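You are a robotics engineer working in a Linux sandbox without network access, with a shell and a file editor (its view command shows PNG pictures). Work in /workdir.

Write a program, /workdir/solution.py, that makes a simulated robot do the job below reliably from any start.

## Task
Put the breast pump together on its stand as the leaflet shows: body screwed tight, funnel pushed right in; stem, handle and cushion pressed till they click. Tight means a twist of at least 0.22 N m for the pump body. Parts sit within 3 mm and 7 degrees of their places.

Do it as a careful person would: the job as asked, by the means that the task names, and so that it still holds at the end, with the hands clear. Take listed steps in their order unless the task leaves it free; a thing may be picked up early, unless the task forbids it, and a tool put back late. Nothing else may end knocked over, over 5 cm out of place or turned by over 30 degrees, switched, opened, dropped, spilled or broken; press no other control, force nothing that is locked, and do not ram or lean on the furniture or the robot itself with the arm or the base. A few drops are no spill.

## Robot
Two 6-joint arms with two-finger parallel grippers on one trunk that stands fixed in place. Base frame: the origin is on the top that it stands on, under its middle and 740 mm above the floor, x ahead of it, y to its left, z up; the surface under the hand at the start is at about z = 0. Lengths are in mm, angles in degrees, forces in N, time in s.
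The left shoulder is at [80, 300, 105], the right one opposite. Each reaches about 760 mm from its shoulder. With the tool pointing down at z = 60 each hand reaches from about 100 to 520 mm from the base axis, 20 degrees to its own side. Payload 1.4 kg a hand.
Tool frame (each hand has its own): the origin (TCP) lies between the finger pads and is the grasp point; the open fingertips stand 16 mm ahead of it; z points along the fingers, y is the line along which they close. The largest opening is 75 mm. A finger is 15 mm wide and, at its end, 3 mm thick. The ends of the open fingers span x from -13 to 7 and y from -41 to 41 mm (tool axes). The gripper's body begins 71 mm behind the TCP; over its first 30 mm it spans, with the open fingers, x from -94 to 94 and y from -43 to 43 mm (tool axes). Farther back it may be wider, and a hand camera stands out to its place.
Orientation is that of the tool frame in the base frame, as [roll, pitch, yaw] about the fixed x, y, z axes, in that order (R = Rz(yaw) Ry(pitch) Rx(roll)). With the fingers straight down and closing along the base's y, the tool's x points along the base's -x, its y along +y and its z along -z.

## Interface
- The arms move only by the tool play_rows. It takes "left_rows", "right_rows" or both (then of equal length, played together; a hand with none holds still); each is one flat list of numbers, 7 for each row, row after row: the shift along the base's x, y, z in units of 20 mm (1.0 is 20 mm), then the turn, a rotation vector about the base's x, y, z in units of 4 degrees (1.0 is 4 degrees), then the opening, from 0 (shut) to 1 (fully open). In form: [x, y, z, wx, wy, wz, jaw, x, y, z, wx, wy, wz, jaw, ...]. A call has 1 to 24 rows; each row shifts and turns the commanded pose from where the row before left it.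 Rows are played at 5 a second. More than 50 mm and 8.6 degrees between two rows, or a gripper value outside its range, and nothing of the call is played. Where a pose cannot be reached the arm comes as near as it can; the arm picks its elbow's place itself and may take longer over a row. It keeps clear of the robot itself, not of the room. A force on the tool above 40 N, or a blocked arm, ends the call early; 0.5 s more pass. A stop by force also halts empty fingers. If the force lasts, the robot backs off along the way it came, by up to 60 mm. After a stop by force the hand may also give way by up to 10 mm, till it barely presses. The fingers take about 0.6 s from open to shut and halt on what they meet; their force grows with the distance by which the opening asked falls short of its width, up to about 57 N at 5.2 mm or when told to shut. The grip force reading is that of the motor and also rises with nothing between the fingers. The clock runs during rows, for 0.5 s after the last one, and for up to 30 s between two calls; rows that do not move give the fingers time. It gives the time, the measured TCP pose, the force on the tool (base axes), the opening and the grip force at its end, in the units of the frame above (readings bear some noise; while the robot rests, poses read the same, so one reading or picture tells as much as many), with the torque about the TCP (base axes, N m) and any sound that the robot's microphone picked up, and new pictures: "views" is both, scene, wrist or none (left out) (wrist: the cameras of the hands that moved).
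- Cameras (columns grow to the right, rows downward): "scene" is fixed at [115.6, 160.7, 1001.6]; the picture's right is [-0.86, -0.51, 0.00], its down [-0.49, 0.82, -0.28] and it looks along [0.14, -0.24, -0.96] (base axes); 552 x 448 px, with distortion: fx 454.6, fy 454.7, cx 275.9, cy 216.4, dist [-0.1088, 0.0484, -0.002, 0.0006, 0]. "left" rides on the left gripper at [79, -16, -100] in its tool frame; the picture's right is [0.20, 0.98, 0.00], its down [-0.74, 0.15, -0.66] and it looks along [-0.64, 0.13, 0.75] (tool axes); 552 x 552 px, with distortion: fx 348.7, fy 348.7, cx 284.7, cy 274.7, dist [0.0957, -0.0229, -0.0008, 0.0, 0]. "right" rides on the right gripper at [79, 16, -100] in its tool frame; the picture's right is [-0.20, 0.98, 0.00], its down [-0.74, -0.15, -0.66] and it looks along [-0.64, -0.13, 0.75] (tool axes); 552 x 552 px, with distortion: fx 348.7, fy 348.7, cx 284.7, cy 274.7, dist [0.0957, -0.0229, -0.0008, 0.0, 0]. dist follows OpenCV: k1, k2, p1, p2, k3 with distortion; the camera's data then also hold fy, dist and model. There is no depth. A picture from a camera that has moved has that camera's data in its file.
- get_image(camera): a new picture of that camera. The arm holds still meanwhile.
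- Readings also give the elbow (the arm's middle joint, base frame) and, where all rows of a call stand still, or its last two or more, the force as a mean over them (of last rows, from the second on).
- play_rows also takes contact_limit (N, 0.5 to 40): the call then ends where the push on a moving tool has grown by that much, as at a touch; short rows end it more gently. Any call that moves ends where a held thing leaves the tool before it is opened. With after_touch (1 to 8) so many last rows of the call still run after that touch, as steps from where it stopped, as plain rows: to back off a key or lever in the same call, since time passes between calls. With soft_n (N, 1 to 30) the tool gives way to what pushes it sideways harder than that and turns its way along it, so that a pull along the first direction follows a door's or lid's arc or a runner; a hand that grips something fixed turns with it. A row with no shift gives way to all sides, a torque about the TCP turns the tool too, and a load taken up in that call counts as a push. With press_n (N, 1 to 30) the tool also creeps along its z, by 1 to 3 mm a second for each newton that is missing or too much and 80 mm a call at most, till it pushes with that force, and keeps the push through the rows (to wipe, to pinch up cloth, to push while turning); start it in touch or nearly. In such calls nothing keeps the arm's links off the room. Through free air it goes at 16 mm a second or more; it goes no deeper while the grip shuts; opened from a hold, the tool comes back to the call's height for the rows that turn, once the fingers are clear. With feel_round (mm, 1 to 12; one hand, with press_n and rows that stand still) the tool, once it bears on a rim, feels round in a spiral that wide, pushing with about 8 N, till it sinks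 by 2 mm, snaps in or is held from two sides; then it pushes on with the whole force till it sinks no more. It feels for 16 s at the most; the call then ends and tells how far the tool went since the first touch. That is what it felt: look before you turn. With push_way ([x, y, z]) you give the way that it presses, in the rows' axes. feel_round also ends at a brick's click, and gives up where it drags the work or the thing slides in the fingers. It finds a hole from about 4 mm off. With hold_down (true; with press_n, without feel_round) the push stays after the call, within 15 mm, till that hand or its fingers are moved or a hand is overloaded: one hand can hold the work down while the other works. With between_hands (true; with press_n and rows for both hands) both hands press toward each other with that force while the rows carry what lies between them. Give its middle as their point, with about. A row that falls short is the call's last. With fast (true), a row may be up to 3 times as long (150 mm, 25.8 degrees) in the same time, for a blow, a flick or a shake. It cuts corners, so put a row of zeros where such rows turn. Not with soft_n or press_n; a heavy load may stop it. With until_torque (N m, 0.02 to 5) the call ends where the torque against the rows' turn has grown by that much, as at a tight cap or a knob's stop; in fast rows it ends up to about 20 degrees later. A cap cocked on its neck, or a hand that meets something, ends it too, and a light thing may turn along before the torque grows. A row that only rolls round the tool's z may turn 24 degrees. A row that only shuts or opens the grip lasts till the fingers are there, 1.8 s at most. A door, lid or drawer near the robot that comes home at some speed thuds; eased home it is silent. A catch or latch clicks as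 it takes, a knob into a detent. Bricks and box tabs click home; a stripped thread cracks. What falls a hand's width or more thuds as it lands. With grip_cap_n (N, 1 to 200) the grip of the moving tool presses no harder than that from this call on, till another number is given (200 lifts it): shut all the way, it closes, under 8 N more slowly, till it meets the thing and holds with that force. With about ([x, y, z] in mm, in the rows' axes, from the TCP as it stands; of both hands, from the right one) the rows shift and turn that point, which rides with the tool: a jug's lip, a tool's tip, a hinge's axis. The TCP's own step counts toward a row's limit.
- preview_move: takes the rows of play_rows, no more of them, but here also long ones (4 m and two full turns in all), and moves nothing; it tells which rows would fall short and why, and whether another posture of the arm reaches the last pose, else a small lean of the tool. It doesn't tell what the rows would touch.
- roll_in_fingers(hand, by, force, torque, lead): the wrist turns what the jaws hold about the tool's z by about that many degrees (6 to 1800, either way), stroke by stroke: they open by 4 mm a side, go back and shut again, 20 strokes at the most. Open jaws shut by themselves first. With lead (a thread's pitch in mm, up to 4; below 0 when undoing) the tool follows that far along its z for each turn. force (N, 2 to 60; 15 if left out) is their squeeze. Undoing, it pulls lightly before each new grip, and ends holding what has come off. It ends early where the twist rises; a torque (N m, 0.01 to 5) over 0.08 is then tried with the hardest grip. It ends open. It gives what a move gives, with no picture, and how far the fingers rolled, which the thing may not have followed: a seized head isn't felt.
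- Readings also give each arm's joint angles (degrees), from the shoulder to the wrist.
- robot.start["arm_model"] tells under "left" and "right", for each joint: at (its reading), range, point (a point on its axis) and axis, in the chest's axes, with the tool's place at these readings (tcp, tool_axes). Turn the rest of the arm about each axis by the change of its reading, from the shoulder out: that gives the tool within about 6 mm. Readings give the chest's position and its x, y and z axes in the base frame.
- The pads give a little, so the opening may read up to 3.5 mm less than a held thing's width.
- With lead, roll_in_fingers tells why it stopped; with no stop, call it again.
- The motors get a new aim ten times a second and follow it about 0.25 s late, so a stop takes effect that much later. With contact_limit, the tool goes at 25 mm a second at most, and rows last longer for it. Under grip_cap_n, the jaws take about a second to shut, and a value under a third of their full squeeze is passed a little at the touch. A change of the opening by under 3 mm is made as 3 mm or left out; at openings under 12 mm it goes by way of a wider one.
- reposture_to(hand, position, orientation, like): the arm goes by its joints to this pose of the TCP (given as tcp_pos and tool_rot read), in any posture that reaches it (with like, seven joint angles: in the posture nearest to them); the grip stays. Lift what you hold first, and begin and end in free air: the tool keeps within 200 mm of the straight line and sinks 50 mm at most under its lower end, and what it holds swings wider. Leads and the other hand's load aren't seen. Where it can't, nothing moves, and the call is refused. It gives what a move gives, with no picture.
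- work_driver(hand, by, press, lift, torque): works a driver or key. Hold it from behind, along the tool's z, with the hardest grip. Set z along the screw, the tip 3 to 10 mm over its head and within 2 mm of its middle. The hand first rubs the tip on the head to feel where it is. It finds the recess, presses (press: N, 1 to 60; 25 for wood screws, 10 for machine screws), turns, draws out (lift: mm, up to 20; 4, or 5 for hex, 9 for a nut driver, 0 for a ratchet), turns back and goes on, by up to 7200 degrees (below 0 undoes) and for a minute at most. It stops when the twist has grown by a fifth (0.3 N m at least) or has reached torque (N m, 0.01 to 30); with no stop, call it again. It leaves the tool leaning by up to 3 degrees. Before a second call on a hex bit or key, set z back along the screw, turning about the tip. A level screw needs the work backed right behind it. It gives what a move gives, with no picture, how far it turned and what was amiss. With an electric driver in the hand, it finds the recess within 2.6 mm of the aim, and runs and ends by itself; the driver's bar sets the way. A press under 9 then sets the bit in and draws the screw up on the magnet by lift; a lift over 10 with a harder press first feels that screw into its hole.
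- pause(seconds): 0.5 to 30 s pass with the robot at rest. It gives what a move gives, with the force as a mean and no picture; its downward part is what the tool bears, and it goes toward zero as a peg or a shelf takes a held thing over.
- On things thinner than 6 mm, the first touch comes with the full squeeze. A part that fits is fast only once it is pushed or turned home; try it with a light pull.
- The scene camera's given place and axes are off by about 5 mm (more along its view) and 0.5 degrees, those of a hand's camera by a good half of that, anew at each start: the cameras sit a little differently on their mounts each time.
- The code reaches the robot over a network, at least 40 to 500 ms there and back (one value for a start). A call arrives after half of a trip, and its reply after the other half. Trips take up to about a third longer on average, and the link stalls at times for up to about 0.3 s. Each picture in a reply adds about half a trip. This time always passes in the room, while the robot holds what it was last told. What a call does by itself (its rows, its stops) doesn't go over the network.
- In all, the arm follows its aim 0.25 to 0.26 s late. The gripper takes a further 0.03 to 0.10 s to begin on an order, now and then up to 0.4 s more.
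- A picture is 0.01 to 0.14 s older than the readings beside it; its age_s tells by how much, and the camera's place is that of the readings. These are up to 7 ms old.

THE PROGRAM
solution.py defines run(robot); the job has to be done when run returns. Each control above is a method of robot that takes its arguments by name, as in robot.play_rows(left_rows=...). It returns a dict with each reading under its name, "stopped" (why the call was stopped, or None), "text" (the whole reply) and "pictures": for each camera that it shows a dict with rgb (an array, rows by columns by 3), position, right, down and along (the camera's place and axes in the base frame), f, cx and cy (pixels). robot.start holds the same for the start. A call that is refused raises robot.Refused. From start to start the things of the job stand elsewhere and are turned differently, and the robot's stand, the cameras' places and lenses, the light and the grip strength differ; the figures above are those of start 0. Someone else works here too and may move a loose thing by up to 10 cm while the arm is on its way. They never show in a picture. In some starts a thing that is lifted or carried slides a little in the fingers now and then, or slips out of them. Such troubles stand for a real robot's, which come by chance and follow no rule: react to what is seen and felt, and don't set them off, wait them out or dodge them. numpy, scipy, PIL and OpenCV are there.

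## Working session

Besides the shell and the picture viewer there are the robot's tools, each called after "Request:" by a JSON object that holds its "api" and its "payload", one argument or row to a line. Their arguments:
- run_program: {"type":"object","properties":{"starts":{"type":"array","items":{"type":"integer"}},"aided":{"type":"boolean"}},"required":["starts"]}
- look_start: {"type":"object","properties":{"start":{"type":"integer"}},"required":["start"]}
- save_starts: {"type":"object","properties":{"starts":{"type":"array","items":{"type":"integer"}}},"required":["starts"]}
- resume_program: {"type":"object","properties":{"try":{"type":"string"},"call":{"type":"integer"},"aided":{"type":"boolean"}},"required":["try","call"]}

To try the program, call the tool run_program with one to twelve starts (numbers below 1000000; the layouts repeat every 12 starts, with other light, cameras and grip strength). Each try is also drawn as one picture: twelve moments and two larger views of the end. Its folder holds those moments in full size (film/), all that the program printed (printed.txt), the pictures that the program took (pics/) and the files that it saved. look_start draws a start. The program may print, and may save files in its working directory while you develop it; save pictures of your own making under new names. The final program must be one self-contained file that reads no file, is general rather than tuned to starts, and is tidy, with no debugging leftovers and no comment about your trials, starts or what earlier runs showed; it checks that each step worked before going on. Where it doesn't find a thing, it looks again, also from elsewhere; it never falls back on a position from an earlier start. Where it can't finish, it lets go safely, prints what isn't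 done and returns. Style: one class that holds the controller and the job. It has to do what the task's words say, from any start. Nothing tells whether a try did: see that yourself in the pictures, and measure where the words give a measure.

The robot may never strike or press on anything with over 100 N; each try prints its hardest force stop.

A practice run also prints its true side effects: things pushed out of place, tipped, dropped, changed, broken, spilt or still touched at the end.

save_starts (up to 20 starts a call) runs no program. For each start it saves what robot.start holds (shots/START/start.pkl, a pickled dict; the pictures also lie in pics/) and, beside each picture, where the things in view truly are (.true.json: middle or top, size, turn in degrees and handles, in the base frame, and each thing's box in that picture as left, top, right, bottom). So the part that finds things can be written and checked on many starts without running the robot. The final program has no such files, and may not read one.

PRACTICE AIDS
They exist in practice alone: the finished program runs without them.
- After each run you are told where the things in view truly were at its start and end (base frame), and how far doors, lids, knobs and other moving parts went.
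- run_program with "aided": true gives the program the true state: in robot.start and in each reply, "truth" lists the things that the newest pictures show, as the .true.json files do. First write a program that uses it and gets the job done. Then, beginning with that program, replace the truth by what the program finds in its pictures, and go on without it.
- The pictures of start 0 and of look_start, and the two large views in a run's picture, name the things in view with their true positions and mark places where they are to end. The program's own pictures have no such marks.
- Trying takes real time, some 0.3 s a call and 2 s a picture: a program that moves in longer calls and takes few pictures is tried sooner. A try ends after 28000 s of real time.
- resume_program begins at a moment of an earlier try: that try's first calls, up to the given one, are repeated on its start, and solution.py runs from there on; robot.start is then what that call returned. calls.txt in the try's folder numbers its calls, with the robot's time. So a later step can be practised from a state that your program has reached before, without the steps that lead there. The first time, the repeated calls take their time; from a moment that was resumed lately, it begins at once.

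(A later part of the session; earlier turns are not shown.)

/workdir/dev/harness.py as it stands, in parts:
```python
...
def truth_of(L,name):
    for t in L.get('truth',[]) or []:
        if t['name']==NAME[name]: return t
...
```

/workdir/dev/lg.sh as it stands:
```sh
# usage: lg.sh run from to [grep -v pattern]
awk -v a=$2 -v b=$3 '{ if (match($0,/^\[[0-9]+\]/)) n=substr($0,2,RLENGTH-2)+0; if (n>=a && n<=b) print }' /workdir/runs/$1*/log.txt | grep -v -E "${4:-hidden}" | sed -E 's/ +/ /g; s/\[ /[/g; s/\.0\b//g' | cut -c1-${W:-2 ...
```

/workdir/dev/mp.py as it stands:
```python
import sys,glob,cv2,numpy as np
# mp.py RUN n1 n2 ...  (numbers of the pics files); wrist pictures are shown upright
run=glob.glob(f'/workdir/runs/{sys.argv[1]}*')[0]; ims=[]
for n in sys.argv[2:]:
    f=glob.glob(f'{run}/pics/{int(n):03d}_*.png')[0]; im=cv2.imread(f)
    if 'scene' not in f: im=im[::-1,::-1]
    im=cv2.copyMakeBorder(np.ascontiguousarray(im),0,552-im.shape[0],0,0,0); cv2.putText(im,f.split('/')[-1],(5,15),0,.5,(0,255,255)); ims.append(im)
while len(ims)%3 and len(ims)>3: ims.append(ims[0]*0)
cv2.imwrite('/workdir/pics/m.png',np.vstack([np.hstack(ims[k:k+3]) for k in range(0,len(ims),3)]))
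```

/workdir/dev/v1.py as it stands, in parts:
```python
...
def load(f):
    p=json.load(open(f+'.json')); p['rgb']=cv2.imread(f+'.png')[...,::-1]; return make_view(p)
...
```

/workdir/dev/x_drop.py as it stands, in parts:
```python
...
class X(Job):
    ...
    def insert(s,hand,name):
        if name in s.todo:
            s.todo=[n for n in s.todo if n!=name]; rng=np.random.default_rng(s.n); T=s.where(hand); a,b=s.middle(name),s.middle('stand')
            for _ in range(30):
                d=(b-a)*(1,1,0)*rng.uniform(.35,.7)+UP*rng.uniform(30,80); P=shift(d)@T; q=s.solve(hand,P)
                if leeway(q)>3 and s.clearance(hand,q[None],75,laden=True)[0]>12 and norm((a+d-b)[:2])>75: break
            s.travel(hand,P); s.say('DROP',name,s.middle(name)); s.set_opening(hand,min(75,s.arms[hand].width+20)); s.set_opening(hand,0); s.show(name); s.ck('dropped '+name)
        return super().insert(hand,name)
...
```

```bash
cd /workdir; W=190 sh dev/lg.sh 066_start14 417 460 "hidden"; ls runs/066_start14/pics | grep png | awk -F_ '$1>=440 && $1<=490' | tr '\n' ' '
```

```text
[418] find right funnel 0.29/0.35
[418] right funnel q0.58 s1.00 sur16 [2.8 -1.8 2. -0.9 4. -5.4] d203 r-5.1 e[4.1 0.2 -0.8] t73
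[418] LAY funnel true [384, -112, 20] z[-31, 71] t73 y-66 err [0.8 0.4 -1.4] t73.6 y44
[418] GRASP funnel right cost 5.1 lean 100 
[420] right funnel q0.60 s0.91 sur5 [0.3 -0.1 -0.5 -2.3 0.3 -2.3] d161 r-3.3 e[0.8 0.4 -1.4] t73
[423] right funnel q0.55 s0.82 sur2 [0.4 0.6 -1.6 -0.9 -0.1 -0.7] d145 r-0.7 e[0.1 -0.4 -0.9] t73
[425] gap 25.2
[427] right funnel q0.45 s0.72 sur1 [0.1 0.7 -0.2 -1.2 0.6 -0.7] d144 r-1 e[0.4 -0.4 -1. ] t74
[427] right funnel q0.45 s0.71 sur1 [-0.4 -1.6 -2. -0.8 0.5 0.8] d144 r-0.9 e[0.4 -0.4 -1. ] t74
[430] right funnel q0.45 s0.72 sur6 [0. -0.3 0.9 -0.9 0.4 1. ] d144 r-0.1 e[1.5 1.2 1. ] t74
[430] right funnel q0.45 s0.72 sur0 [-0. -0.1 0.9 -1.2 0.5 0.8] d144 r-0.3 e[1.5 1.2 1. ] t74
[435] TRUE funnel [212, -87, 20] t74 y18 |
[437] find right funnel 0.13/0.39
[437] right funnel q0.36 s1.00 sur21 [-4.5 0.1 0.3 2.5 3.7 -0.3] d201 r-2.6 e[5.7 10.3 2.1] t74
[437] right funnel q0.47 s1.00 sur2 [-6.7 0.5 0.9 2.1 3.9 -2.3] d201 r-3.1 e[5.7 10.3 2.1] t74
[437] TROUBLE the funnel is not where it was [('mount', 1978), ('put_in', 1935), ('pick', 1539), ('examine', 1336), ('miss', 1378)]
[439] scene stand q0.71 s0.67 sur0 [0.1 -0.1 -0. -0.2 0.1 0.2] d1065 r-0.3 e[1.7 0.7 -0.3] t0
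[439] scene grey tray q0.72 s0.97 sur0 [0.2 -0.2 -0.1 0.1 -0.1 0. ] d1095 r-0.1 e[-0.3 0.3 -0.4] t0
[439] scene blue tray q0.58 s0.98 sur3 [-0.2 0.1 0.2 0.1 -0.2 -1.9] d1081 r1.7 e[-2.7 0. -1. ] t0
[439] scene stand q0.71 s0.67 sur0 [0.1 -0.1 -0. -0.2 0.1 0.2] d1065 r-0.3 e[1.7 0.7 -0.3] t0
[439] scene grey tray q0.72 s0.97 sur0 [0.2 -0.2 -0.1 0.1 -0.1 0. ] d1095 r-0.1 e[-0.2 0.3 -0.4] t0
[439] scene blue tray q0.58 s0.98 sur3 [-0.2 0.1 0.2 0.1 -0.2 -1.9] d1081 r1.7 e[-2.7 0. -1. ] t0
[439] find scene funnel 0.49/0.44
[441] right stand q0.64 s0.70 sur1 [0.2 -0.1 0. -0.7 -0.2 -0.5] d439 r-0.3 e[1.7 0.7 -0.3] t0
[441] right grey tray q0.56 s0.68 sur10 [-0.8 0.6 -0.7 -0.6 6. 1.5] d638 r1.9 e[-0.3 0.4 -0.5] t0
[441] find right funnel 0.54/0.36
[441] FOUND funnel right 0.54 [245.4 -98.9 11.2] true [212, -87, 20] z[-25, 64] t74 y18 err [2.2 0.4 1.2] t73.5 y160
[444] find left funnel 0.69/0.00
[444] FOUND funnel left 0.69 [245.8 -98.6 12. ] true [212, -87, 20] z[-25, 64] t74 y18 err [2.6 0.7 2.1] t73.3 y160
[444] GRASP funnel left cost 5 lean 42 
[446] left funnel q0.64 s0.95 sur7 [-0.2 0.4 -0.1 -3. 1.2 0.2] d174 r-1.6 e[2.6 0.7 2.1] t74
[449] left funnel q0.66 s1.00 sur3 [-0.2 0.1 -0.4 -0.7 -1.1 -0.4] d148 r-0.8 e[2.5 0.2 2.5] t74
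[451] gap 59.8
[453] left funnel q0.61 s0.98 sur2 [-0.5 0. -0.5 -0.7 -1.6 -0.4] d144 r-1.1 e[2.5 -0.3 3.2] t74
[455] left funnel q0.59 s0.98 sur1 [0.2 -0. -0. -0.6 -0.4 0.3] d144 r-0.9 e[4.3 2.5 0.6] t55
[459] left funnel q0.57 s0.98 sur0 [0.1 -0. 0.1 -0.4 -0.3 0.2] d144 r-0.6 e[3.8 2.5 1.5] t55
[459] TROUBLE the body is not where it was [('mount', 1978), ('put_in', 1937), ('insert', 1664), ('miss', 1378)]
440_right.png 442_right.png 445_right.png 449_right.png 453_scene.png 456_scene.png 458_right.png 460_right.png 463_right.png 467_right.png 471_right.png 476_scene.png 478_right.png 480_scene.png 482_right.png 485_left.png 487_left.png 490_left.png 
```

```bash
cd /workdir; W=170 sh dev/lg.sh 066_start22 500 665 "hidden|F[0-9] |F1[0-9] |F2[024] " | head -120
```

```text
[502] F26 [-12.2 -16.7 14.6] off [1.6 3. -8. ] gap 58.6 | H [7.8 12.4 10.5] [-3.5 -4.1 -2.7]
[508] right body q0.55 s0.38 sur5 [0.6 -0.7 0.4 1.5 1.2 0.6] d231 r0.7 e[-1.1 0.9 -0.6] t0
[508] right funnel q0.64 s0.92 sur3 [0.4 1.9 0. 0.8 -1.4 -0.6] d174 r-0.9 e[-1.6 2.1 2.4] t56
[508] PLACE funnel [True] [1.9 0.7 2.2] true [369, 138, 164] z[110, 219] t56 y-69 err [-1.2 1.8 0.1] t56.2 y-59
[509] TRUE stand [398, 181, 12] t0 y131 | bottle [397, 181, 53] t0 y151 | body [392, 173, 136] t0 y57 | stem [398, 182, 201] t0 y-74 | handle [410, 199, 145] t0 y55 | fun
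[509] CHECKPOINT mount funnel cpu 75
[510] scene grey tray q0.67 s0.64 sur1 [0.3 0.3 -0.1 0.6 -0.3 0.6] d1189 r-0.9 e[-2.2 2.7 -0.6] t0
[510] scene blue tray q0.62 s0.51 sur0 [-0.1 0.1 -0.2 0.1 -0. -0.2] d1034 r0.2 e[-3.2 2.4 0.9] t0
[513] right cushion q0.81 s0.92 sur3 [-0.8 -0. 0.4 2.5 -2.8 0.5] d198 r-2.5 e[-3.4 2.2 0.7] t0
[513] GRASP cushion right cost 0.7 lean 7 
[515] right cushion q0.78 s0.93 sur5 [-0.7 -0.2 -0.2 -1.1 -1. 1.2] d171 r-1.2 e[-4.9 0.2 0.6] t0
[517] right cushion q0.81 s0.92 sur2 [-0.5 0. 0.4 0.1 -0.5 -0.7] d146 r0.3 e[-5. 1. 0.6] t0
[522] gap 53.9
[524] right cushion q0.69 s0.91 sur1 [0.2 1.2 -1.2 -1.2 1.1 -2.8] d142 r2.9 e[-4.3 0.4 1.8] t1
[526] right body q0.70 s0.37 sur5 [0.7 -0.4 0.5 1.2 1.8 0.4] d244 r0.8 e[-1.6 1.2 -0.6] t0
[526] right funnel q0.51 s0.63 sur2 [0.2 0.5 0.1 0.1 -0.6 1.4] d187 r-1.7 e[-1.2 2.2 -0. ] t56
[526] right cushion q0.65 s0.92 sur1 [0.3 -0.5 -0.8 0.2 0.3 -0. ] d144 r0.1 e[-0.3 1.9 -1.2] t55
[528] left body q0.66 s0.47 sur2 [-0.1 0.1 0. -0.6 -1.4 0.5] d225 r0.9 e[-1.8 1.4 -0.6] t0
[528] left funnel q0.55 s0.74 sur2 [-0. 0.7 0.1 -0.8 -0.3 0.1] d216 r-0.4 e[-1.5 1.7 -0. ] t56
[528] left cushion q0.49 s0.92 sur2 [0.3 -0.3 0.4 -0.8 1.2 -0.6] d222 r-0.5 e[-0.2 1.8 -1.6] t55
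[532] right body q0.67 s0.43 sur8 [0.6 -0.4 0.2 1.2 -1.3 0.6] d234 r0.8 e[-2.1 0.9 -0.6] t0
[532] right funnel q0.56 s0.53 sur3 [-0.7 0.5 0.1 0.5 -0.1 0.3] d177 r-0.3 e[-1.5 1.6 -0. ] t56
[532] right cushion q0.63 s0.93 sur1 [0.3 -0.4 -0.5 0.2 -0.2 0.4] d145 r-0.6 e[1.3 1.8 -1.1] t56
[533] left body q0.63 s0.50 sur1 [-0.1 0.1 0.1 0.1 -0.9 -0.2] d226 r0.8 e[-1.7 0.7 -0.6] t0
[533] left funnel q0.56 s0.74 sur1 [0.1 0.5 0.1 -0.5 -0.2 -0.1] d216 r-0.2 e[-1.3 1.4 -0.1] t56
[533] left cushion q0.54 s0.64 sur1 [0.2 -0.2 0. -0.5 0.2 0.1] d218 r-0.4 e[1.3 1.8 -1.1] t56
[538] right body q0.67 s0.43 sur2 [0.3 -0.1 0.4 1.9 -0.1 0. ] d224 r1.9 e[-1.7 0.7 -0.6] t0
[538] right funnel q0.63 s0.35 sur0 [0.3 0.1 0. 0.4 -0.2 0.7] d169 r-0.9 e[-0.6 1.8 0.1] t56
[538] right cushion q0.64 s0.93 sur1 [0.3 -0.4 -0.4 0.3 -0.2 0.4] d145 r-0.5 e[1. 2. -1.2] t55
[539] left body q0.66 s0.54 sur1 [-0.5 0. -0.2 0.3 -0.8 -0.3] d226 r0.5 e[-1.2 0.7 -0.6] t0
[539] left funnel q0.53 s0.74 sur1 [0.1 0.6 0.1 -0.5 -0.4 -0.1] d217 r-0.3 e[-0.7 1.6 -0. ] t56
[539] left cushion q0.56 s0.53 sur1 [0.1 -0.6 0. -0. -0.1 0.1] d217 r-0.3 e[1. 2. -1.2] t55
[539] in cushion 6 [2.1 5.8 0.4] F [-2.6 -2.3 -1.5] gap 45.6
[553] right funnel q0.49 s0.34 sur4 [0.9 -0.5 0. -0. -0.8 -0.2] d173 r-0.5 e[1.2 1.5 -0.1] t58
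[553] right cushion q0.58 s0.93 sur9 [-1.9 -4.4 0.1 4.3 -5.2 4.1] d156 r-6.7 e[6. 7.3 2. ] t51
[555] GRASP handle left cost 2.6 lean 49 
[557] left handle q0.71 s0.59 sur7 [-0.5 0.5 -1.4 0. 0.9 0.1] d138 r-0.4 e[-1.2 1.9 -0.6] t0
[559] left handle q0.69 s0.76 sur6 [-0.3 0.5 -0.6 1.4 0.7 0.6] d130 r-1.4 e[-1.3 1.9 -0.7] t0
[561] gap 49
[572] F26 [-10.7 -17. 14.2] off [3.8 6.4 -8. ] gap 31.3 | H [4.5 11.2 11.4] [-3.4 -4. -1.3]
[573] F28 [-12. -20.5 14.3] off [4.2 6.5 -8.5] gap 31.3 | H [5.7 14.1 11.2] [-3.6 -4.3 -1.5]
[574] F30 [-15. -22.1 14.8] off [4.6 6.5 -9. ] gap 31.3 | H [7.3 14.4 15.1] [-3.6 -4.3 -1.8]
[575] F32 [-14.7 -23.5 18.2] off [4.7 7. -9.4] gap 31.3 | H [5.3 14.6 12.7] [-3.2 -4.3 -1.7]
[576] F34 [-17.6 -27.1 17.9] off [4.8 7.2 -9.9] gap 31 | H [8.2 17.4 16.6] [-3.8 -4.8 -2.1]
[582] right funnel q0.50 s0.45 sur2 [0.3 0.3 0.1 0.9 -1.3 2.3] d177 r-2.9 e[-0.2 1.8 -0.1] t58
[582] right cushion q0.64 s1.00 sur17 [-2.6 -4. -0.1 3.8 -3.6 2.6] d158 r-4.3 e[1. 4.6 1.5] t52
[582] PLACE cushion [True] [1.6 0.3 4. ] true [353, 114, 178] z[139, 218] t52 y-51 err [0.4 2.9 0.1] t52.9 y-61
[582] TROUBLE the cushion is not home [('mount', 1985)]
[585] scene stand q0.69 s0.32 sur0 [-0. 0. 0. -0.1 0.5 0.1] d1095 r0.1 e[-2.7 2.3 -0.3] t0
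[585] scene grey tray q0.69 s0.84 sur1 [0.2 -0.1 -0.3 0.6 -0.1 0.8] d1189 r-1 e[-2.3 2.6 -0.6] t0
[585] scene blue tray q0.61 s1.00 sur1 [-0.2 0.2 0. 0.5 0.4 -0.9] d1034 r0.9 e[-3.5 3.2 0.8] t0
[588] left funnel q0.57 s0.60 sur6 [0.4 0.4 -0. -2.1 0.8 -2. ] d209 r-0.5 e[-1. 0.4 -0.6] t58
[588] left cushion q0.76 s0.85 sur2 [-0.7 -1.4 0.1 -2.4 -2.1 2.9] d200 r-4.1 e[0.7 3.7 0.4] t52
[588] PLACE cushion [None, True] [2.8 3. 5.3] true [353, 114, 178] z[139, 218] t52 y-51 err [-2. 3.3 1.3] t51.5 y-63
[592] right funnel q0.42 s0.35 sur1 [-0.2 0.4 -0. -0.1 -0.2 0.2] d171 r-0.2 e[-0.3 1.8 -0.4] t58
[592] right funnel q0.42 s0.36 sur0 [-0.1 0.7 0. -0.4 -0. 0.3] d171 r-0.2 e[-0.3 1.8 -0.4] t58
[592] right funnel q0.45 s0.42 sur1 [0.4 0.6 0.2 0.7 -1.7 4.4] d171 r-4.9 e[-0.3 1.8 -0.4] t58
[592] right cushion q0.48 s0.93 sur14 [-1.3 -2.6 0.3 2.1 -1.4 -0.4] d155 r-0.7 e[1.6 5.5 1.6] t52
[597] GRASP handle left cost 2.7 lean 49 
[599] left handle q0.71 s0.60 sur1 [-0.1 0.5 -0.2 0.5 0.7 0.2] d137 r-0.8 e[-0.1 0.9 -0.6] t0
[601] left handle q0.70 s0.75 sur9 [-0.1 0.5 0.5 2. 1.1 0.4] d129 r-2.3 e[-0.1 1. -0.6] t0
[604] gap 49.3
[615] F26 [-9.1 -15.4 13.8] off [4.5 4.6 -7. ] gap 31 | H [7.5 11. 11. ] [-4.7 -5.2 -1.3]
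[616] F28 [-10.3 -16.5 13. ] off [4.9 5. -7.7] gap 31 | H [3.3 12. 8.5] [-4.3 -5.5 -1.5]
[617] F30 [-8.7 -15.9 13.7] off [5.2 5.2 -10. ] gap 30.7 | H [9.2 12.6 12.4] [-4.7 -5.5 -1.4]
[618] F32 [-11.9 -20. 15. ] off [6.2 5.9 -12. ] gap 30.7 | H [7.5 12.3 11.7] [-4.2 -5.7 -1.4]
[619] F34 [-14.3 -24.1 17.9] off [6.3 6.3 -12.6] gap 30.7 | H [7.5 14.5 12. ] [-4.1 -5.6 -1.7]
[625] right funnel q0.41 s0.35 sur2 [-0.7 1. -0.9 2.2 1.9 0.4] d181 r0.1 e[-2.1 2.1 -0.3] t58
[625] right funnel q0.42 s0.37 sur0 [-0.3 0.5 -0.1 0.2 -0.1 0.5] d181 r-0.5 e[-2.1 2.1 -0.3] t58
[625] right funnel q0.42 s0.39 sur1 [-0.6 2.1 2.1 -1.2 -1.5 2.7] d181 r-2.8 e[-2.1 2.1 -0.3] t58
[625] right cushion q0.37 s1.00 sur6 [-2.3 -1.3 0.4 1. -2.1 -0.1] d164 r-0.9 e[7.1 7.6 1.6] t49
[625] right cushion q0.50 s0.98 sur13 [-3.5 -0.8 0. 1.9 -8.6 9. ] d164 r-11.7 e[7.1 7.6 1.6] t49
[625] PLACE cushion [True] [4.7 5.5 3.6] true [351, 110, 178] z[140, 216] t49 y-17 err [-0.1 2.4 1.1] t53.6 y-60
[625] TROUBLE the cushion is not home [('mount', 1985)]
[628] scene stand q0.66 s0.31 sur0 [0. 0. 0. -0. 0.5 0.1] d1095 r0.1 e[-2.4 1.3 -0.2] t0
[628] scene grey tray q0.70 s0.84 sur1 [0.2 -0.1 -0.3 0.6 -0.1 0.6] d1189 r-0.8 e[-2.3 2.6 -0.6] t0
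[628] scene blue tray q0.61 s1.00 sur1 [-0.1 0.2 0. 0.6 0.3 -0.7] d1034 r0.7 e[-3.4 3.2 0.8] t0
[631] left funnel q0.49 s0.58 sur4 [0.2 -0.3 -0.1 -1.2 1.1 -2.1] d214 r0 e[0. -0.9 -0.6] t58
[631] left cushion q0.79 s0.88 sur2 [-3.7 -3.1 -0.3 -2.4 -2.7 0.5] d201 r-3.4 e[0.2 3. 1.4] t49
[631] PLACE cushion [None, True] [6.6 6.6 7.8] true [351, 110, 178] z[140, 216] t49 y-17 err [-1.7 4.4 1.7] t48.9 y-62
[635] right funnel q0.50 s0.30 sur1 [-0.4 -0.4 0. -0.5 -0.4 0.2] d170 r0.1 e[1. 0.7 -0.3] t58
[635] right cushion q0.40 s0.83 sur7 [-1.8 -0.4 -0. 1.9 0.2 -1.8] d154 r1.2 e[7. 8.4 1.8] t49
[635] right cushion q0.49 s0.93 sur13 [-3. -1.9 0.8 4. -6.9 7.8] d154 r-10.4 e[7. 8.4 1.8] t49
[635] right cushion q0.60 s0.94 sur3 [-5.8 -4. -0.6 4.8 -7.6 5.6] d154 r-8.7 e[7. 8.4 1.8] t49
[638] GRASP handle left cost 2.5 lean 56 
[640] left handle q0.52 s0.59 sur5 [-0.4 1.2 0.3 8.4 2.3 -0. ] d134 r-6.7 e[-3.5 -5.9 -0.6] t0
[643] left handle q0.68 s0.77 sur17 [-1. 0.5 2.2 2.9 1.5 1.1] d127 r-3.5 e[-0.6 0.5 -1.2] t0
[645] gap 49
[656] F26 [-8.8 -12.8 8.6] off [4.7 6. -8.9] gap 31.9 | H [3.5 8.7 6.1] [-5.1 -7.1 -0.8]
[657] F28 [-7.2 -13. 10.6] off [5.3 7. -9.1] gap 31.6 | H [3.5 8.5 9.7] [-5.5 -6.5 -1.1]
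[658] F30 [-7.7 -14.2 10.5] off [6.4 7.7 -9.4] gap 32.2 | H [6.6 10.4 10.5] [-5.6 -7. -0.9]
[659] F32 [-3.4 -4.4 4.9] off [7.9 8.7 -5.1] gap 32.2 | H [6. 3.9 6.9] [-2.4 -4.6 -0.2]
[660] F34 [-3.8 -6.6 2.6] off [7.9 9.1 -4.5] gap 32.2 | H [1. 4.5 2.4] [-2.5 -4.7 -0.3]
[663] ! play_rows None ['heard: thud']
[663] TROUBLE the cushion has got away [('mount', 1980), ('poke', 1779), ('lose', 956)]
```

```bash
cd /workdir; ls runs/066_start14/pics | grep png | awk -F_ '$1>=476 && $1<=520' | tr '\n' ' '; python3 - <<'E'
import pickle,numpy as np,sys
sys.path.insert(0,'dev')
from harness import *
C=pickle.load(open('runs/066_start14/calls.pkl','rb'))
for n in range(441,460):
    c,a,L=C[n]; t=truth_of(L,'stand'); b=truth_of(L,'body')
    print(n,c,{k:(len(v)//7 if 'rows' in k else v) for k,v in a.items()},*( [L['left_tcp_pos'],np.round(L['left_joint angles']),L['left_ft_force'],L['right_tcp_pos']] if c!='get_image' else []),t and t['centre'],b and (b['centre'],b['tilt']))
E
```

```text
476_scene.png 478_right.png 480_scene.png 482_right.png 485_left.png 487_left.png 490_left.png 494_left.png 497_left.png 501_left.png 504_scene.png 506_right.png 507_scene.png 512_right.png 513_scene.png 519_left.png 520_scene.png 441 get_image {'camera': 'right'} [357.0, -35.0, 12.0] ([350.0, -43.0, 136.0], 0)
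442 play_rows {'right_rows': 13} [231.2, 345.7, 230.6] [-17. -29.   0. 102.  80.  88.   1.] [-0.5, -0.1, -0.3] [230.8, -345.9, 228.5] [357.0, -35.0, 12.0] ([350.0, -43.0, 136.0], 0)
443 play_rows {'left_rows': 23} [190.7, -65.7, 113.5] [70. 15.  0. 91. 53. 89.  2.] [-1.6, 2.9, -1.2] [230.8, -345.8, 228.5] [357.0, -35.0, 12.0] ([350.0, -43.0, 136.0], 0)
444 get_image {'camera': 'left'} [357.0, -35.0, 12.0] ([350.0, -43.0, 136.0], 0)
445 play_rows {'left_rows': 23} [172.7, -69.7, 78.3] [  88.    0.    0.  132.   12.  110. -101.] [-0.2, -1.9, -0.5] [230.7, -345.8, 228.4] [357.0, -35.0, 12.0] ([350.0, -43.0, 136.0], 0)
446 get_image {'camera': 'left'} [357.0, -35.0, 12.0] ([350.0, -43.0, 136.0], 0)
447 play_rows {'left_rows': 2} [173.2, -71.6, 80.3] [  88.    0.    0.  133.   11.  110. -101.] [-1.3, -2.3, 0.2] [230.7, -345.8, 228.4] [357.0, -35.0, 12.0] ([350.0, -43.0, 136.0], 0)
448 play_rows {'left_rows': 4} [172.7, -71.8, 48.7] [  88.    4.    0.  137.    2.  111. -101.] [0.1, 0.4, 2.7] [230.7, -345.8, 228.4] [357.0, -35.0, 12.0] ([350.0, -43.0, 136.0], 0)
449 get_image {'camera': 'left'} [357.0, -35.0, 12.0] ([350.0, -43.0, 136.0], 0)
450 play_rows {'left_rows': 2} [173.6, -71.9, 44.2] [  88.    5.    0.  137.    1.  110. -101.] [-0.6, -2.3, -0.6] [230.7, -345.8, 228.4] [357.0, -35.0, 12.0] ([350.0, -43.0, 136.0], 0)
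451 play_rows {'left_rows': 4, 'grip_cap_n': 200} [173.2, -72.0, 44.2] [  88.    5.    0.  137.    1.  110. -101.] [0.3, 0.6, -0.3] [230.7, -345.8, 228.4] [357.0, -35.0, 12.0] ([350.0, -43.0, 136.0], 0)
452 play_rows {'left_rows': 6} [173.2, -71.9, 77.9] [  88.    0.    0.  133.   10.  110. -101.] [0.1, -0.5, -1.1] [230.7, -345.8, 228.4] [357.0, -35.0, 12.0] ([350.0, -43.0, 136.0], 0)
453 get_image {'camera': 'left'} [357.0, -35.0, 12.0] ([350.0, -43.0, 136.0], 0)
454 play_rows {'left_rows': 21} [270.3, -121.0, 212.6] [ 80.  43.   0.  41.  77. 145.  -0.] [-0.8, 4.3, -2.9] [230.7, -345.7, 228.4] [357.0, -35.0, 12.0] ([350.0, -43.0, 136.0], 0)
455 get_image {'camera': 'left'} [357.0, -35.0, 12.0] ([350.0, -43.0, 136.0], 0)
456 play_rows {'left_rows': 3} [270.3, -121.0, 212.6] [ 80.  43.   0.  40.  77. 145.  -0.] [0.6, 3.7, -2.8] [230.7, -345.7, 228.4] [357.0, -35.0, 12.0] ([350.0, -43.0, 136.0], 0)
457 play_rows {'left_rows': 2} [275.0, -115.9, 206.0] [ 80.  40.   0.  47.  73. 145.  -1.] [-0.5, -5.8, 1.6] [230.7, -345.7, 228.4] [357.0, -35.0, 12.0] ([350.0, -43.0, 136.0], 0)
458 play_rows {'left_rows': 2} [276.1, -114.3, 206.6] [ 80.  39.   0.  48.  72. 145.  -1.] [-0.9, -4.9, 0.8] [230.7, -345.7, 228.4] [357.0, -35.0, 12.0] ([350.0, -43.0, 136.0], 0)
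459 get_image {'camera': 'left'} [357.0, -35.0, 12.0] ([350.0, -43.0, 136.0], 0)
```

```bash
cd /workdir; python3 - <<'E'
import pickle,numpy as np,sys
sys.path.insert(0,'dev')
from harness import *
C=pickle.load(open('runs/066_start14/calls.pkl','rb'))
for n in range(459,474):
    c,a,L=C[n]; t=truth_of(L,'stand'); b=truth_of(L,'body')
    print(n,c,{k:(len(v)//7 if 'rows' in k else v) for k,v in a.items()},*( [L['left_tcp_pos'],L['right_tcp_pos']] if c!='get_image' else []),t and t['centre'],b and (b['centre'],b['tilt']),L.get('heard',''))
E
W=170 sh dev/lg.sh 066_start14 453 464 "xxx"; python3 dev/mp.py 066_start14 497 501 504
```

```text
459 get_image {'camera': 'left'} [357.0, -35.0, 12.0] ([350.0, -43.0, 136.0], 0) 
460 play_rows {'left_rows': 24} [254.9, 339.5, 238.8] [230.7, -345.7, 228.4] [334.0, 206.0, 44.0] ([359.0, 332.0, 37.0], 95) 
461 play_rows {'left_rows': 4} [230.5, 345.6, 232.7] [230.7, -345.7, 228.4] [334.0, 206.0, 44.0] ([359.0, 332.0, 37.0], 95) 
462 get_image {'camera': 'scene'} [334.0, 206.0, 44.0] ([359.0, 332.0, 37.0], 95) 
463 play_rows {'right_rows': 13} [230.5, 345.6, 232.6] [261.2, -105.5, 190.0] [334.0, 206.0, 44.0] ([359.0, 332.0, 37.0], 95) 
464 get_image {'camera': 'right'} [334.0, 206.0, 44.0] ([359.0, 332.0, 37.0], 95) 
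465 get_image {'camera': 'scene'} [334.0, 206.0, 44.0] ([359.0, 332.0, 37.0], 95) 
466 play_rows {'right_rows': 13} [230.5, 345.6, 232.6] [230.1, -346.3, 227.6] [334.0, 206.0, 44.0] ([359.0, 332.0, 37.0], 95) 
467 play_rows {'left_rows': 12} [75.0, 481.9, 232.3] [230.1, -346.2, 227.7] [334.0, 206.0, 44.0] ([359.0, 332.0, 37.0], 95) 
468 play_rows {'right_rows': 24} [75.0, 482.0, 232.3] [275.7, 99.8, 189.0] [334.0, 206.0, 44.0] ([359.0, 332.0, 37.0], 95) 
469 play_rows {'right_rows': 5} [75.0, 482.0, 232.4] [215.5, 161.0, 168.8] [334.0, 206.0, 44.0] ([359.0, 332.0, 37.0], 95) 
470 get_image {'camera': 'right'} [334.0, 206.0, 44.0] ([359.0, 332.0, 37.0], 95) 
471 get_image {'camera': 'scene'} [334.0, 206.0, 44.0] ([359.0, 332.0, 37.0], 95) 
472 play_rows {'left_rows': 13} [230.1, 344.8, 233.4] [215.5, 161.1, 168.9] [334.0, 206.0, 44.0] ([359.0, 332.0, 37.0], 95) 
473 play_rows {'right_rows': 24} [230.1, 344.8, 233.3] [374.2, -374.9, 235.3] [334.0, 206.0, 44.0] ([359.0, 332.0, 37.0], 95) 
[453] left funnel q0.61 s0.98 sur2 [-0.5 0. -0.5 -0.7 -1.6 -0.4] d144 r-1.1 e[2.5 -0.3 3.2] t74
[455] left bottle hidden
[455] left body hidden
[455] left handle hidden
[455] left funnel q0.59 s0.98 sur1 [0.2 -0. -0. -0.6 -0.4 0.3] d144 r-0.9 e[4.3 2.5 0.6] t55
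[459] left bottle hidden
[459] left body hidden
[459] left handle hidden
[459] left funnel q0.57 s0.98 sur0 [0.1 -0. 0.1 -0.4 -0.3 0.2] d144 r-0.6 e[3.8 2.5 1.5] t55
[459] TROUBLE the body is not where it was [('mount', 1978), ('put_in', 1937), ('insert', 1664), ('miss', 1378)]
[462] scene grey tray q0.55 s0.97 sur0 [0.1 -0.2 0. 0. -0.2 -0.2] d1095 r0.1 e[1.3 0.6 -0.9] t0
[462] scene blue tray q0.57 s0.97 sur2 [-0.3 0.2 0.1 0.1 0.1 -1.8] d1080 r1.7 e[-3.7 0.5 -1. ] t0
[462] scene grey tray q0.55 s0.97 sur0 [0.1 -0.2 0. 0. -0.2 -0.2] d1095 r0.1 e[1.3 0.6 -0.9] t0
[462] scene blue tray q0.57 s0.97 sur2 [-0.3 0.2 0.1 0.1 0.1 -1.8] d1080 r1.7 e[-3.7 0.6 -1. ] t0
[462] find scene stand 0.00/0.11
[464] right grey tray q0.30 s0.52 sur2 [-0.3 -0.7 -0.2 -0. 0.1 -0.1] d537 r0.2 e[1.2 0.6 -0.9] t0
[464] right grey tray q0.32 s0.62 sur7 [-0.4 0.7 -4.7 7.1 28.4 0.6] d537 r-0.4 e[1.2 0.6 -0.9] t0
[464] right blue tray hidden
[464] find right stand 0.00/0.06
```

View /workdir/pics/m.png

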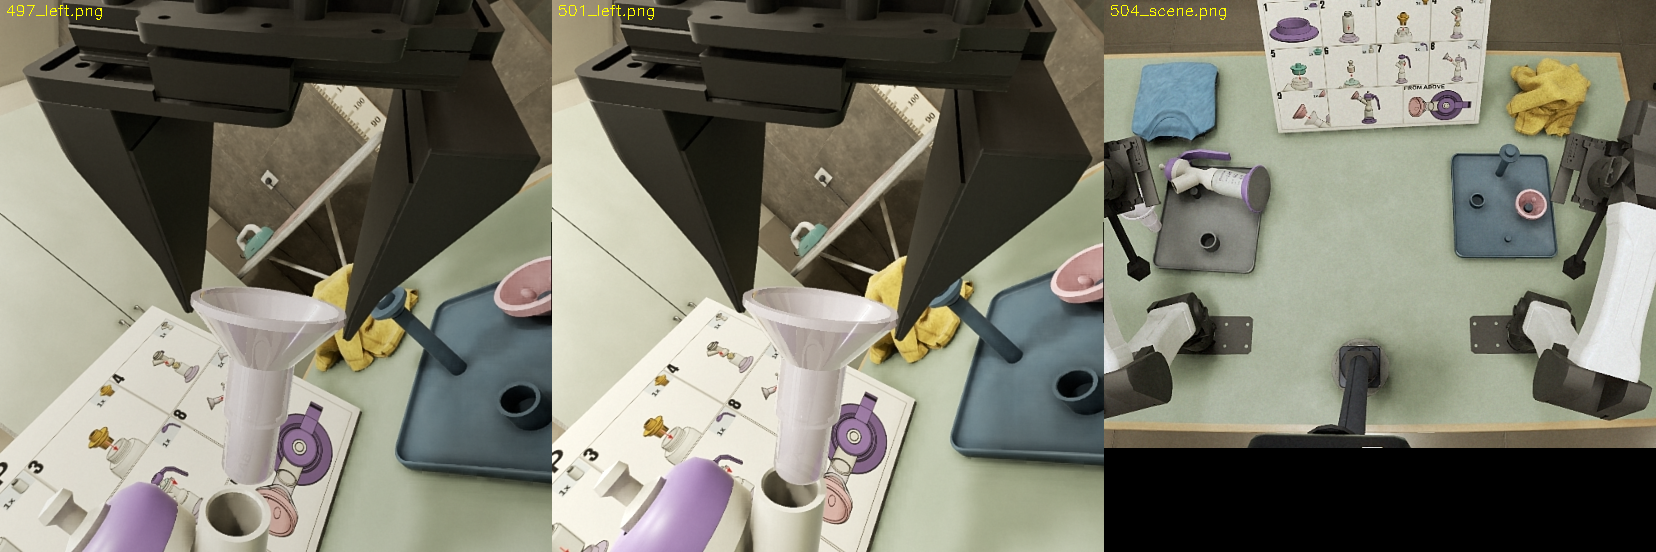

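```bash
cd /workdir; W=170 sh dev/lg.sh 066_start13 466 701 "hidden|F[0-9] |F1[0-9] |F2[0248] |F32|scene|body q|handle q" | head -110
```

```text
[466] find right cushion 0.73/0.00
[466] FOUND cushion right 0.73 [344.6 -218.5 0.2] true [343, -219, 15] z[0, 29] t0 y-92 err [1.7 0.5 -0.3] t0.2 y0
[466] GRASP cushion right cost 0.9 lean 0 
[468] right cushion q0.68 s1.00 sur8 [-0.1 0.5 0. -2.2 -0.3 3. ] d173 r-3.6 e[1.7 0.5 -0.3] t0
[471] right cushion q0.64 s1.00 sur3 [0.1 0.7 0.1 -1.1 -0.2 1.1] d148 r-1.4 e[1.4 0.4 0. ] t0
[474] gap 50.4
[476] right cushion q0.59 s0.89 sur1 [0.2 -2.5 0.2 2.9 0. -4.2] d145 r4.7 e[1.6 -0. 1.6] t1
[478] right funnel q0.58 s0.45 sur1 [0.3 -0.1 0.2 -0.2 -0.4 0.4] d191 r-0.7 e[3.9 0.6 -0.9] t57
[478] right cushion q0.65 s0.88 sur4 [1.3 -0.7 1. 0.6 0.9 -0.1] d148 r0.3 e[7.2 2.1 -1. ] t53
[480] left funnel q0.66 s0.73 sur2 [0.2 0.3 -0.4 -1. 0.7 0.2] d221 r-0.8 e[3.9 0.6 -1. ] t57
[480] left cushion q0.49 s0.85 sur4 [0.1 1.4 -0.4 -0.7 0.6 1.7] d228 r-0.2 e[7.2 2.3 -0.8] t53
[483] right funnel q0.54 s0.43 sur3 [0. -0.7 0.1 -0.4 -0.2 0.4] d181 r-0.6 e[3.9 1. -1. ] t57
[483] right cushion q0.64 s0.89 sur2 [0.9 -0.2 0.3 0.5 0.3 -0.6] d147 r0.7 e[4.6 2.2 -0.6] t54
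[484] left funnel q0.67 s0.70 sur1 [0.2 0.1 -0.3 -0.7 0.5 0. ] d220 r-0.6 e[3.8 1.1 -0.9] t57
[484] left cushion q0.50 s0.57 sur1 [-0.1 0.6 -0.2 -0.1 0.1 -0.3] d224 r-0.2 e[4.7 2.3 -0.6] t54
[488] right funnel q0.53 s0.36 sur1 [0. 0.1 0. -0.1 -0.5 0.8] d171 r-0.9 e[3.2 1.8 -0.9] t57
[488] right cushion q0.64 s0.88 sur2 [0.7 -0.1 0.4 0.3 0.2 -0.4] d147 r0.5 e[4.8 2.7 0. ] t53
[489] left funnel q0.69 s0.67 sur2 [0.2 0.2 -0.2 -0.6 0.7 -0.1] d220 r-0.5 e[3.2 1.5 -0.9] t57
[489] left cushion q0.47 s0.45 sur2 [-0.1 0.8 -0.1 0.1 0.1 0. ] d221 r-0.1 e[4.9 2.7 0. ] t53
[489] left cushion q0.58 s0.45 sur1 [-2. 1.9 -0.1 -0.3 -0.8 0.3] d221 r0.2 e[4.9 2.7 0. ] t53
[489] in cushion 6 [0.6 5.7 2.4] F [0.3 -1.6 1.7] gap 41.2
[502] right funnel q0.43 s0.25 sur6 [-0.7 0.4 -0.1 1. 0.8 0.6] d175 r0.5 e[15.4 13.6 -0.8] t54
[502] right funnel q0.43 s0.23 sur1 [-1. 1. -0.1 0.7 0.7 0.4] d175 r0.8 e[15.4 13.6 -0.8] t54
[502] right funnel q0.42 s0.80 sur2 [-0.7 -0.1 0.3 -2.3 -6.4 11.4] d175 r-12.8 e[15.4 13.6 -0.8] t54
[502] right cushion q0.33 s0.93 sur6 [0.9 2.3 -0.3 -4. -4.1 4.5] d158 r-6.6 e[15. 16.8 -10.2] t72
[502] right cushion q0.34 s0.92 sur3 [1.1 2.4 -0.5 -4.1 -4. 4.6] d158 r-6.7 e[15. 16.8 -10.2] t72
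[502] right cushion q0.33 s0.92 sur0 [1.1 2.5 -0.8 -4.2 -4.1 4.7] d158 r-6.8 e[15. 16.8 -10.2] t72
[505] GRASP handle left cost 1.4 lean 56 
[513] gap 48.9
[524] F26 [-9.2 -10.5 10.7] off [0. 2.8 -9. ] gap 34.7 | H [7.1 9. 9. ] [-4.8 -6.3 -3. ]
[526] F30 [-16.5 -19.7 16.6] off [1. 5.2 -9.8] gap 34.4 | H [9.3 13.2 12.3] [-4.4 -5.8 -3.1]
[528] F34 [-14.5 -21.2 17.6] off [1.1 6.2 -10. ] gap 34.2 | H [8.8 15.1 13.7] [-4.5 -5.8 -3.4]
[534] right funnel q0.56 s0.57 sur5 [1. 0.6 0.1 1.4 -4.5 5.1] d173 r-6.9 e[6.8 5.6 1.6] t58
[534] right cushion q0.32 s1.00 sur2 [-1.6 -0.3 -0.4 -0.4 -2.7 -3.9] d151 r1.9 e[17.5 19.9 -30.9] t58
[534] right cushion q0.32 s1.00 sur1 [-1.6 -0.3 -0.8 -0.4 -2.8 -3.9] d151 r1.8 e[17.5 19.9 -30.9] t58
[534] right cushion q0.32 s1.00 sur1 [-1.6 -0.4 -1.2 -0.4 -2.8 -3.9] d151 r1.8 e[17.5 19.9 -30.9] t58
[535] ! play_rows None ['heard: thud']
[536] right funnel q0.60 s0.37 sur1 [0.1 -0.9 -0.2 0.2 -0.2 0.7] d220 r-0.8 e[4.8 1.3 0.1] t58
[536] right cushion q0.38 s1.00 sur0 [0.8 0.7 0.4 -1.8 0.3 -2.3] d199 r1.8 e[-18. 25.8 161.1] t47
[536] right cushion q0.39 s1.00 sur0 [0.8 0.8 0.7 -1.8 0.3 -2.3] d199 r1.8 e[-18. 25.8 161.1] t47
[536] right cushion q0.40 s1.00 sur0 [1.4 3.5 1.4 -2.6 0.5 -2.2] d199 r1.7 e[-18. 25.8 161.1] t47
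[538] left funnel q0.71 s0.75 sur3 [0.4 0.7 0. -1.8 -0.2 0.8] d244 r-1.1 e[4.5 1.1 0.1] t58
[538] left cushion q0.73 s0.69 sur2 [0.9 -2.3 0.4 2.1 0. -6.6] d247 r0.2 e[-18.7 25.3 161.2] t47
[538] PLACE cushion [False, False, True] [0.8 -6.6 2.6] true [308, -131, 19] z[-18, 55] t47 y156 err [-14.9 29.1 157.3] t56.8 y-47
[538] TROUBLE the cushion is not home [('mount', 1985)]
[544] right funnel q0.70 s0.80 sur4 [0. -0.3 -0. 0.5 0.2 2. ] d215 r-1.9 e[3.8 0.6 0.2] t58
[544] right cushion q0.40 s1.00 sur2 [1.3 4. 1.9 -2.9 1. 3.2] d201 r-3.5 e[-14.8 28.9 157.3] t47
[544] right cushion q0.42 s0.86 sur1 [-0.9 -5.7 0.2 1.6 0.4 0.2] d201 r-0.1 e[-14.8 28.9 157.3] t47
[544] right cushion q0.41 s1.00 sur1 [1.3 5. 2.3 -3.3 1. 3.5] d201 r-3.8 e[-14.8 28.9 157.3] t47
[544] PLACE cushion [None, True] [0.6 -5. 2.2] true [308, -131, 19] z[-18, 55] t47 y156 err [-16.4 28.8 158.9] t58.7 y-44
[547] right funnel q0.61 s0.39 sur1 [-0.1 0.5 0. -0.3 -0.7 0.3] d177 r-0.6 e[3.9 0.3 0.3] t58
[547] right cushion q0.41 s0.93 sur15 [3.3 -0.1 -1.1 -0.2 -0.4 -4.5] d159 r2.9 e[-18.6 25. 161.3] t47
[547] right cushion q0.41 s0.93 sur2 [3.3 0.2 -1. -0.3 -0.4 -4.5] d159 r2.9 e[-18.6 25. 161.3] t47
[547] right cushion q0.41 s0.93 sur1 [3.2 0.2 -1.8 -0.3 -0.3 -4.8] d159 r3.2 e[-18.6 25. 161.3] t47
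[549] GRASP handle left cost 1.4 lean 56 
[559] gap 48.7
[570] F26 [-11.6 -15.4 13. ] off [9.5 12.2 -6.9] gap 31.8 | H [9.1 10.5 12.5] [-4.2 -3.1 -1.8]
[572] F30 [-17. -21.3 15.6] off [9.5 13.6 -7.3] gap 31.6 | H [9.8 13.8 13.1] [-4.7 -3.1 -2. ]
[573] ! play_rows stopped in row 2 (right hand): the force on the tool passed its limit at 45 N (the readings are from after the stop); the commanded pose is now the meas
[579] right funnel q0.67 s0.29 sur1 [-0.6 -0.5 0.5 -1.6 0.2 -0.6] d186 r0.6 e[4.1 -0.2 0.2] t56
[579] right cushion q0.36 s0.94 sur9 [1.8 -2.4 -0.1 1. -2. -2.6] d169 r0.7 e[-19. 27.7 161.9] t47
[579] right cushion q0.40 s0.82 sur5 [-1.3 -3.4 -0.8 0.9 1. -7.9] d169 r7.2 e[-19. 27.7 161.9] t47
[579] right cushion q0.45 s0.62 sur2 [0.5 -4.2 -0.8 1. 3.7 -10.5] d169 r10.6 e[-19. 27.7 161.9] t47
[581] right funnel q0.55 s0.37 sur2 [-0.3 -0.7 -0. -0.3 -0.2 0.6] d220 r-0.7 e[3.6 1.9 0.7] t56
[581] right cushion q0.42 s1.00 sur2 [0.5 4.7 -0.4 -3. 0.4 -1.4] d199 r0.9 e[-19.1 28.2 162. ] t47
[581] right cushion q0.43 s1.00 sur1 [0.5 4.9 1.5 -3.1 0.3 -1.3] d199 r0.9 e[-19.1 28.2 162. ] t47
[581] right cushion q0.43 s1.00 sur0 [0.5 5.1 3.2 -3.2 0.3 -1.2] d199 r0.7 e[-19.1 28.2 162. ] t47
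[581] PLACE cushion [False, True] [1.5 -1.4 4.2] true [308, -131, 19] z[-18, 55] t47 y156 err [-19.5 30.4 161.6] t57.5 y-42
[581] TROUBLE the cushion is not home [('mount', 1985)]
[587] right cushion q0.42 s1.00 sur0 [-0.2 1.5 -0.2 -0.1 -0. 0.2] d200 r-0.1 e[-19.5 30.4 161.6] t47
[587] right cushion q0.42 s1.00 sur0 [-0.2 1.6 -0.1 -0.1 -0. 0.3] d200 r-0.1 e[-19.5 30.4 161.6] t47
[587] right cushion q0.42 s1.00 sur0 [-0.2 1.6 0.2 -0.1 -0. 0.2] d200 r-0.1 e[-19.5 30.4 161.6] t47
[587] PLACE cushion [None, True] [1.1 -1.3 5.6] true [308, -131, 19] z[-18, 55] t47 y156 err [-19.3 30.1 161.7] t57.7 y-40
[590] right funnel q0.58 s0.39 sur1 [0.1 -0.1 -0. 0.6 -0.5 0.8] d178 r-0.9 e[3.4 2.3 0.7] t56
[590] right cushion q0.36 s0.93 sur6 [-0.3 -0.9 0.3 0.7 -1.6 -3.4] d159 r2 e[-19.2 28.3 161.9] t47
[590] right cushion q0.36 s0.93 sur1 [-0.4 -0.8 0.2 0.7 -1.8 -3.3] d159 r1.8 e[-19.2 28.3 161.9] t47
[590] right cushion q0.42 s0.70 sur1 [0. -2.8 -1. 1. 2.4 -9.7] d159 r9.3 e[-19.2 28.3 161.9] t47
[593] GRASP handle left cost 1.5 lean 56 
[601] gap 48.7
[612] F26 [-13.9 -19.6 17.2] off [7.6 12.5 -9.3] gap 31.8 | H [7.6 11.4 9.8] [-3.9 -2.5 -2. ]
[614] ! play_rows stopped in row 3 (right hand): the force on the tool passed its limit at 45 N (the readings are from after the stop); the commanded pose is now the meas
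[614] F30 [-6.4 -8.5 4.8] off [7.5 13.2 -7.6] gap 31.4 | H [2.2 4.5 3.9] [-1.4 -1.4 -1.1]
[620] right funnel q0.66 s0.44 sur3 [0.9 -1.1 0.8 -2.1 -1.1 0.3] d185 r-1.5 e[5.4 0.3 0.7] t57
[620] right cushion q0.37 s0.94 sur6 [-2.9 -0.2 -0.3 -0. -1.6 -4.6] d164 r3.5 e[-22. 29.3 161.3] t47
[620] right cushion q0.37 s0.95 sur2 [-3.4 1.3 -0.2 -0.8 -2.2 -3.7] d164 r2.4 e[-22. 29.3 161.3] t47
[620] right cushion q0.35 s0.92 sur0 [0.6 -1.8 0.6 0.8 0.1 -4.4] d164 r3.7 e[-22. 29.3 161.3] t47
[622] right funnel q0.57 s0.34 sur1 [-0.5 -0.3 -0.1 0.2 0.5 -0.1] d222 r0.1 e[1.9 1.3 0.2] t57
[622] right cushion q0.46 s1.00 sur2 [2.8 4.2 -1.3 -2.5 1.6 -0.9] d201 r0.6 e[-21.5 29.8 161.5] t47
[622] right cushion q0.46 s1.00 sur1 [2.8 4.3 -1.2 -2.6 1.6 -0.9] d201 r0.6 e[-21.5 29.8 161.5] t47
[622] right cushion q0.46 s1.00 sur0 [2.8 4.3 -1.3 -2.6 1.6 -0.9] d201 r0.6 e[-21.5 29.8 161.5] t47
[622] PLACE cushion [False, True] [1.3 -0.9 4.8] true [308, -131, 19] z[-18, 55] t47 y156 err [-21.5 31.7 161.8] t59.7 y-42
[622] TROUBLE the cushion is not home [('mount', 1985)]
[628] right cushion q0.43 s0.99 sur0 [0.3 1. 0.6 -0.1 0.2 -0.4] d200 r0.4 e[-21.5 31.7 161.8] t47
[628] right cushion q0.43 s1.00 sur0 [0.3 1. 0.9 -0.1 0.2 -0.3] d200 r0.4 e[-21.5 31.7 161.8] t47
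[628] right cushion q0.43 s1.00 sur0 [0.3 0.9 1.3 -0.1 0.2 -0.4] d200 r0.4 e[-21.5 31.7 161.8] t47
[628] PLACE cushion [None, True] [1.2 -1.2 5.7] true [308, -131, 19] z[-18, 55] t47 y156 err [-21.2 31.8 161.8] t60.2 y-41
[631] right funnel q0.64 s0.33 sur1 [0.4 -0.4 0. 0.2 -0.2 0. ] d177 r-0.3 e[2.5 1.9 0.4] t57
[631] right cushion q0.43 s0.92 sur11 [-2.4 -1. -0.2 0.4 -1.9 -4.6] d159 r3.2 e[-21.4 29.9 161.5] t47
[631] right cushion q0.41 s0.89 sur2 [-2.3 -0.6 -0.2 0.4 -1.7 -5. ] d159 r3.6 e[-21.4 29.9 161.5] t47
[631] right cushion q0.38 s0.90 sur1 [-2.2 2.5 0.5 -1.4 -0.9 -6.6] d159 r5.2 e[-21.4 29.9 161.5] t47
[633] GRASP handle left cost 1.5 lean 56 
[640] gap 48.9
[650] ! play_rows stopped in row 3 (right hand): the force on the tool passed its limit at 40 N (the readings are from after the stop); the commanded pose is now the meas
[656] right funnel q0.59 s0.38 sur1 [0.4 -0.6 0.6 -1.5 -0.6 0.2] d188 r-0.8 e[4.8 0.3 0.5] t57
[656] right cushion q0.35 s0.97 sur7 [-1.7 1.1 0.3 -0.6 -1.6 -3.1] d169 r2 e[-22.1 31.4 161.4] t47
[656] right cushion q0.35 s0.86 sur2 [-2.5 -0.4 0.3 0.9 -1. -5.1] d169 r4.3 e[-22.1 31.4 161.4] t47
[656] right cushion q0.35 s0.85 sur1 [-2.2 -0.1 0.7 0.9 -0.5 -5.6] d169 r4.8 e[-22.1 31.4 161.4] t47
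[658] right funnel q0.56 s0.36 sur2 [-0.3 -0.6 0.1 -0.8 0. 0.2] d221 r-0.5 e[2.9 1.2 0.3] t57
[658] right cushion q0.44 s1.00 sur1 [2.1 3.7 -0.4 -2.6 1.1 -1. ] d200 r0.7 e[-22.3 31.9 161.5] t47
[658] right cushion q0.44 s1.00 sur1 [2.2 3.8 1.5 -2.7 1.1 -0.9] d200 r0.6 e[-22.3 31.9 161.5] t47
```

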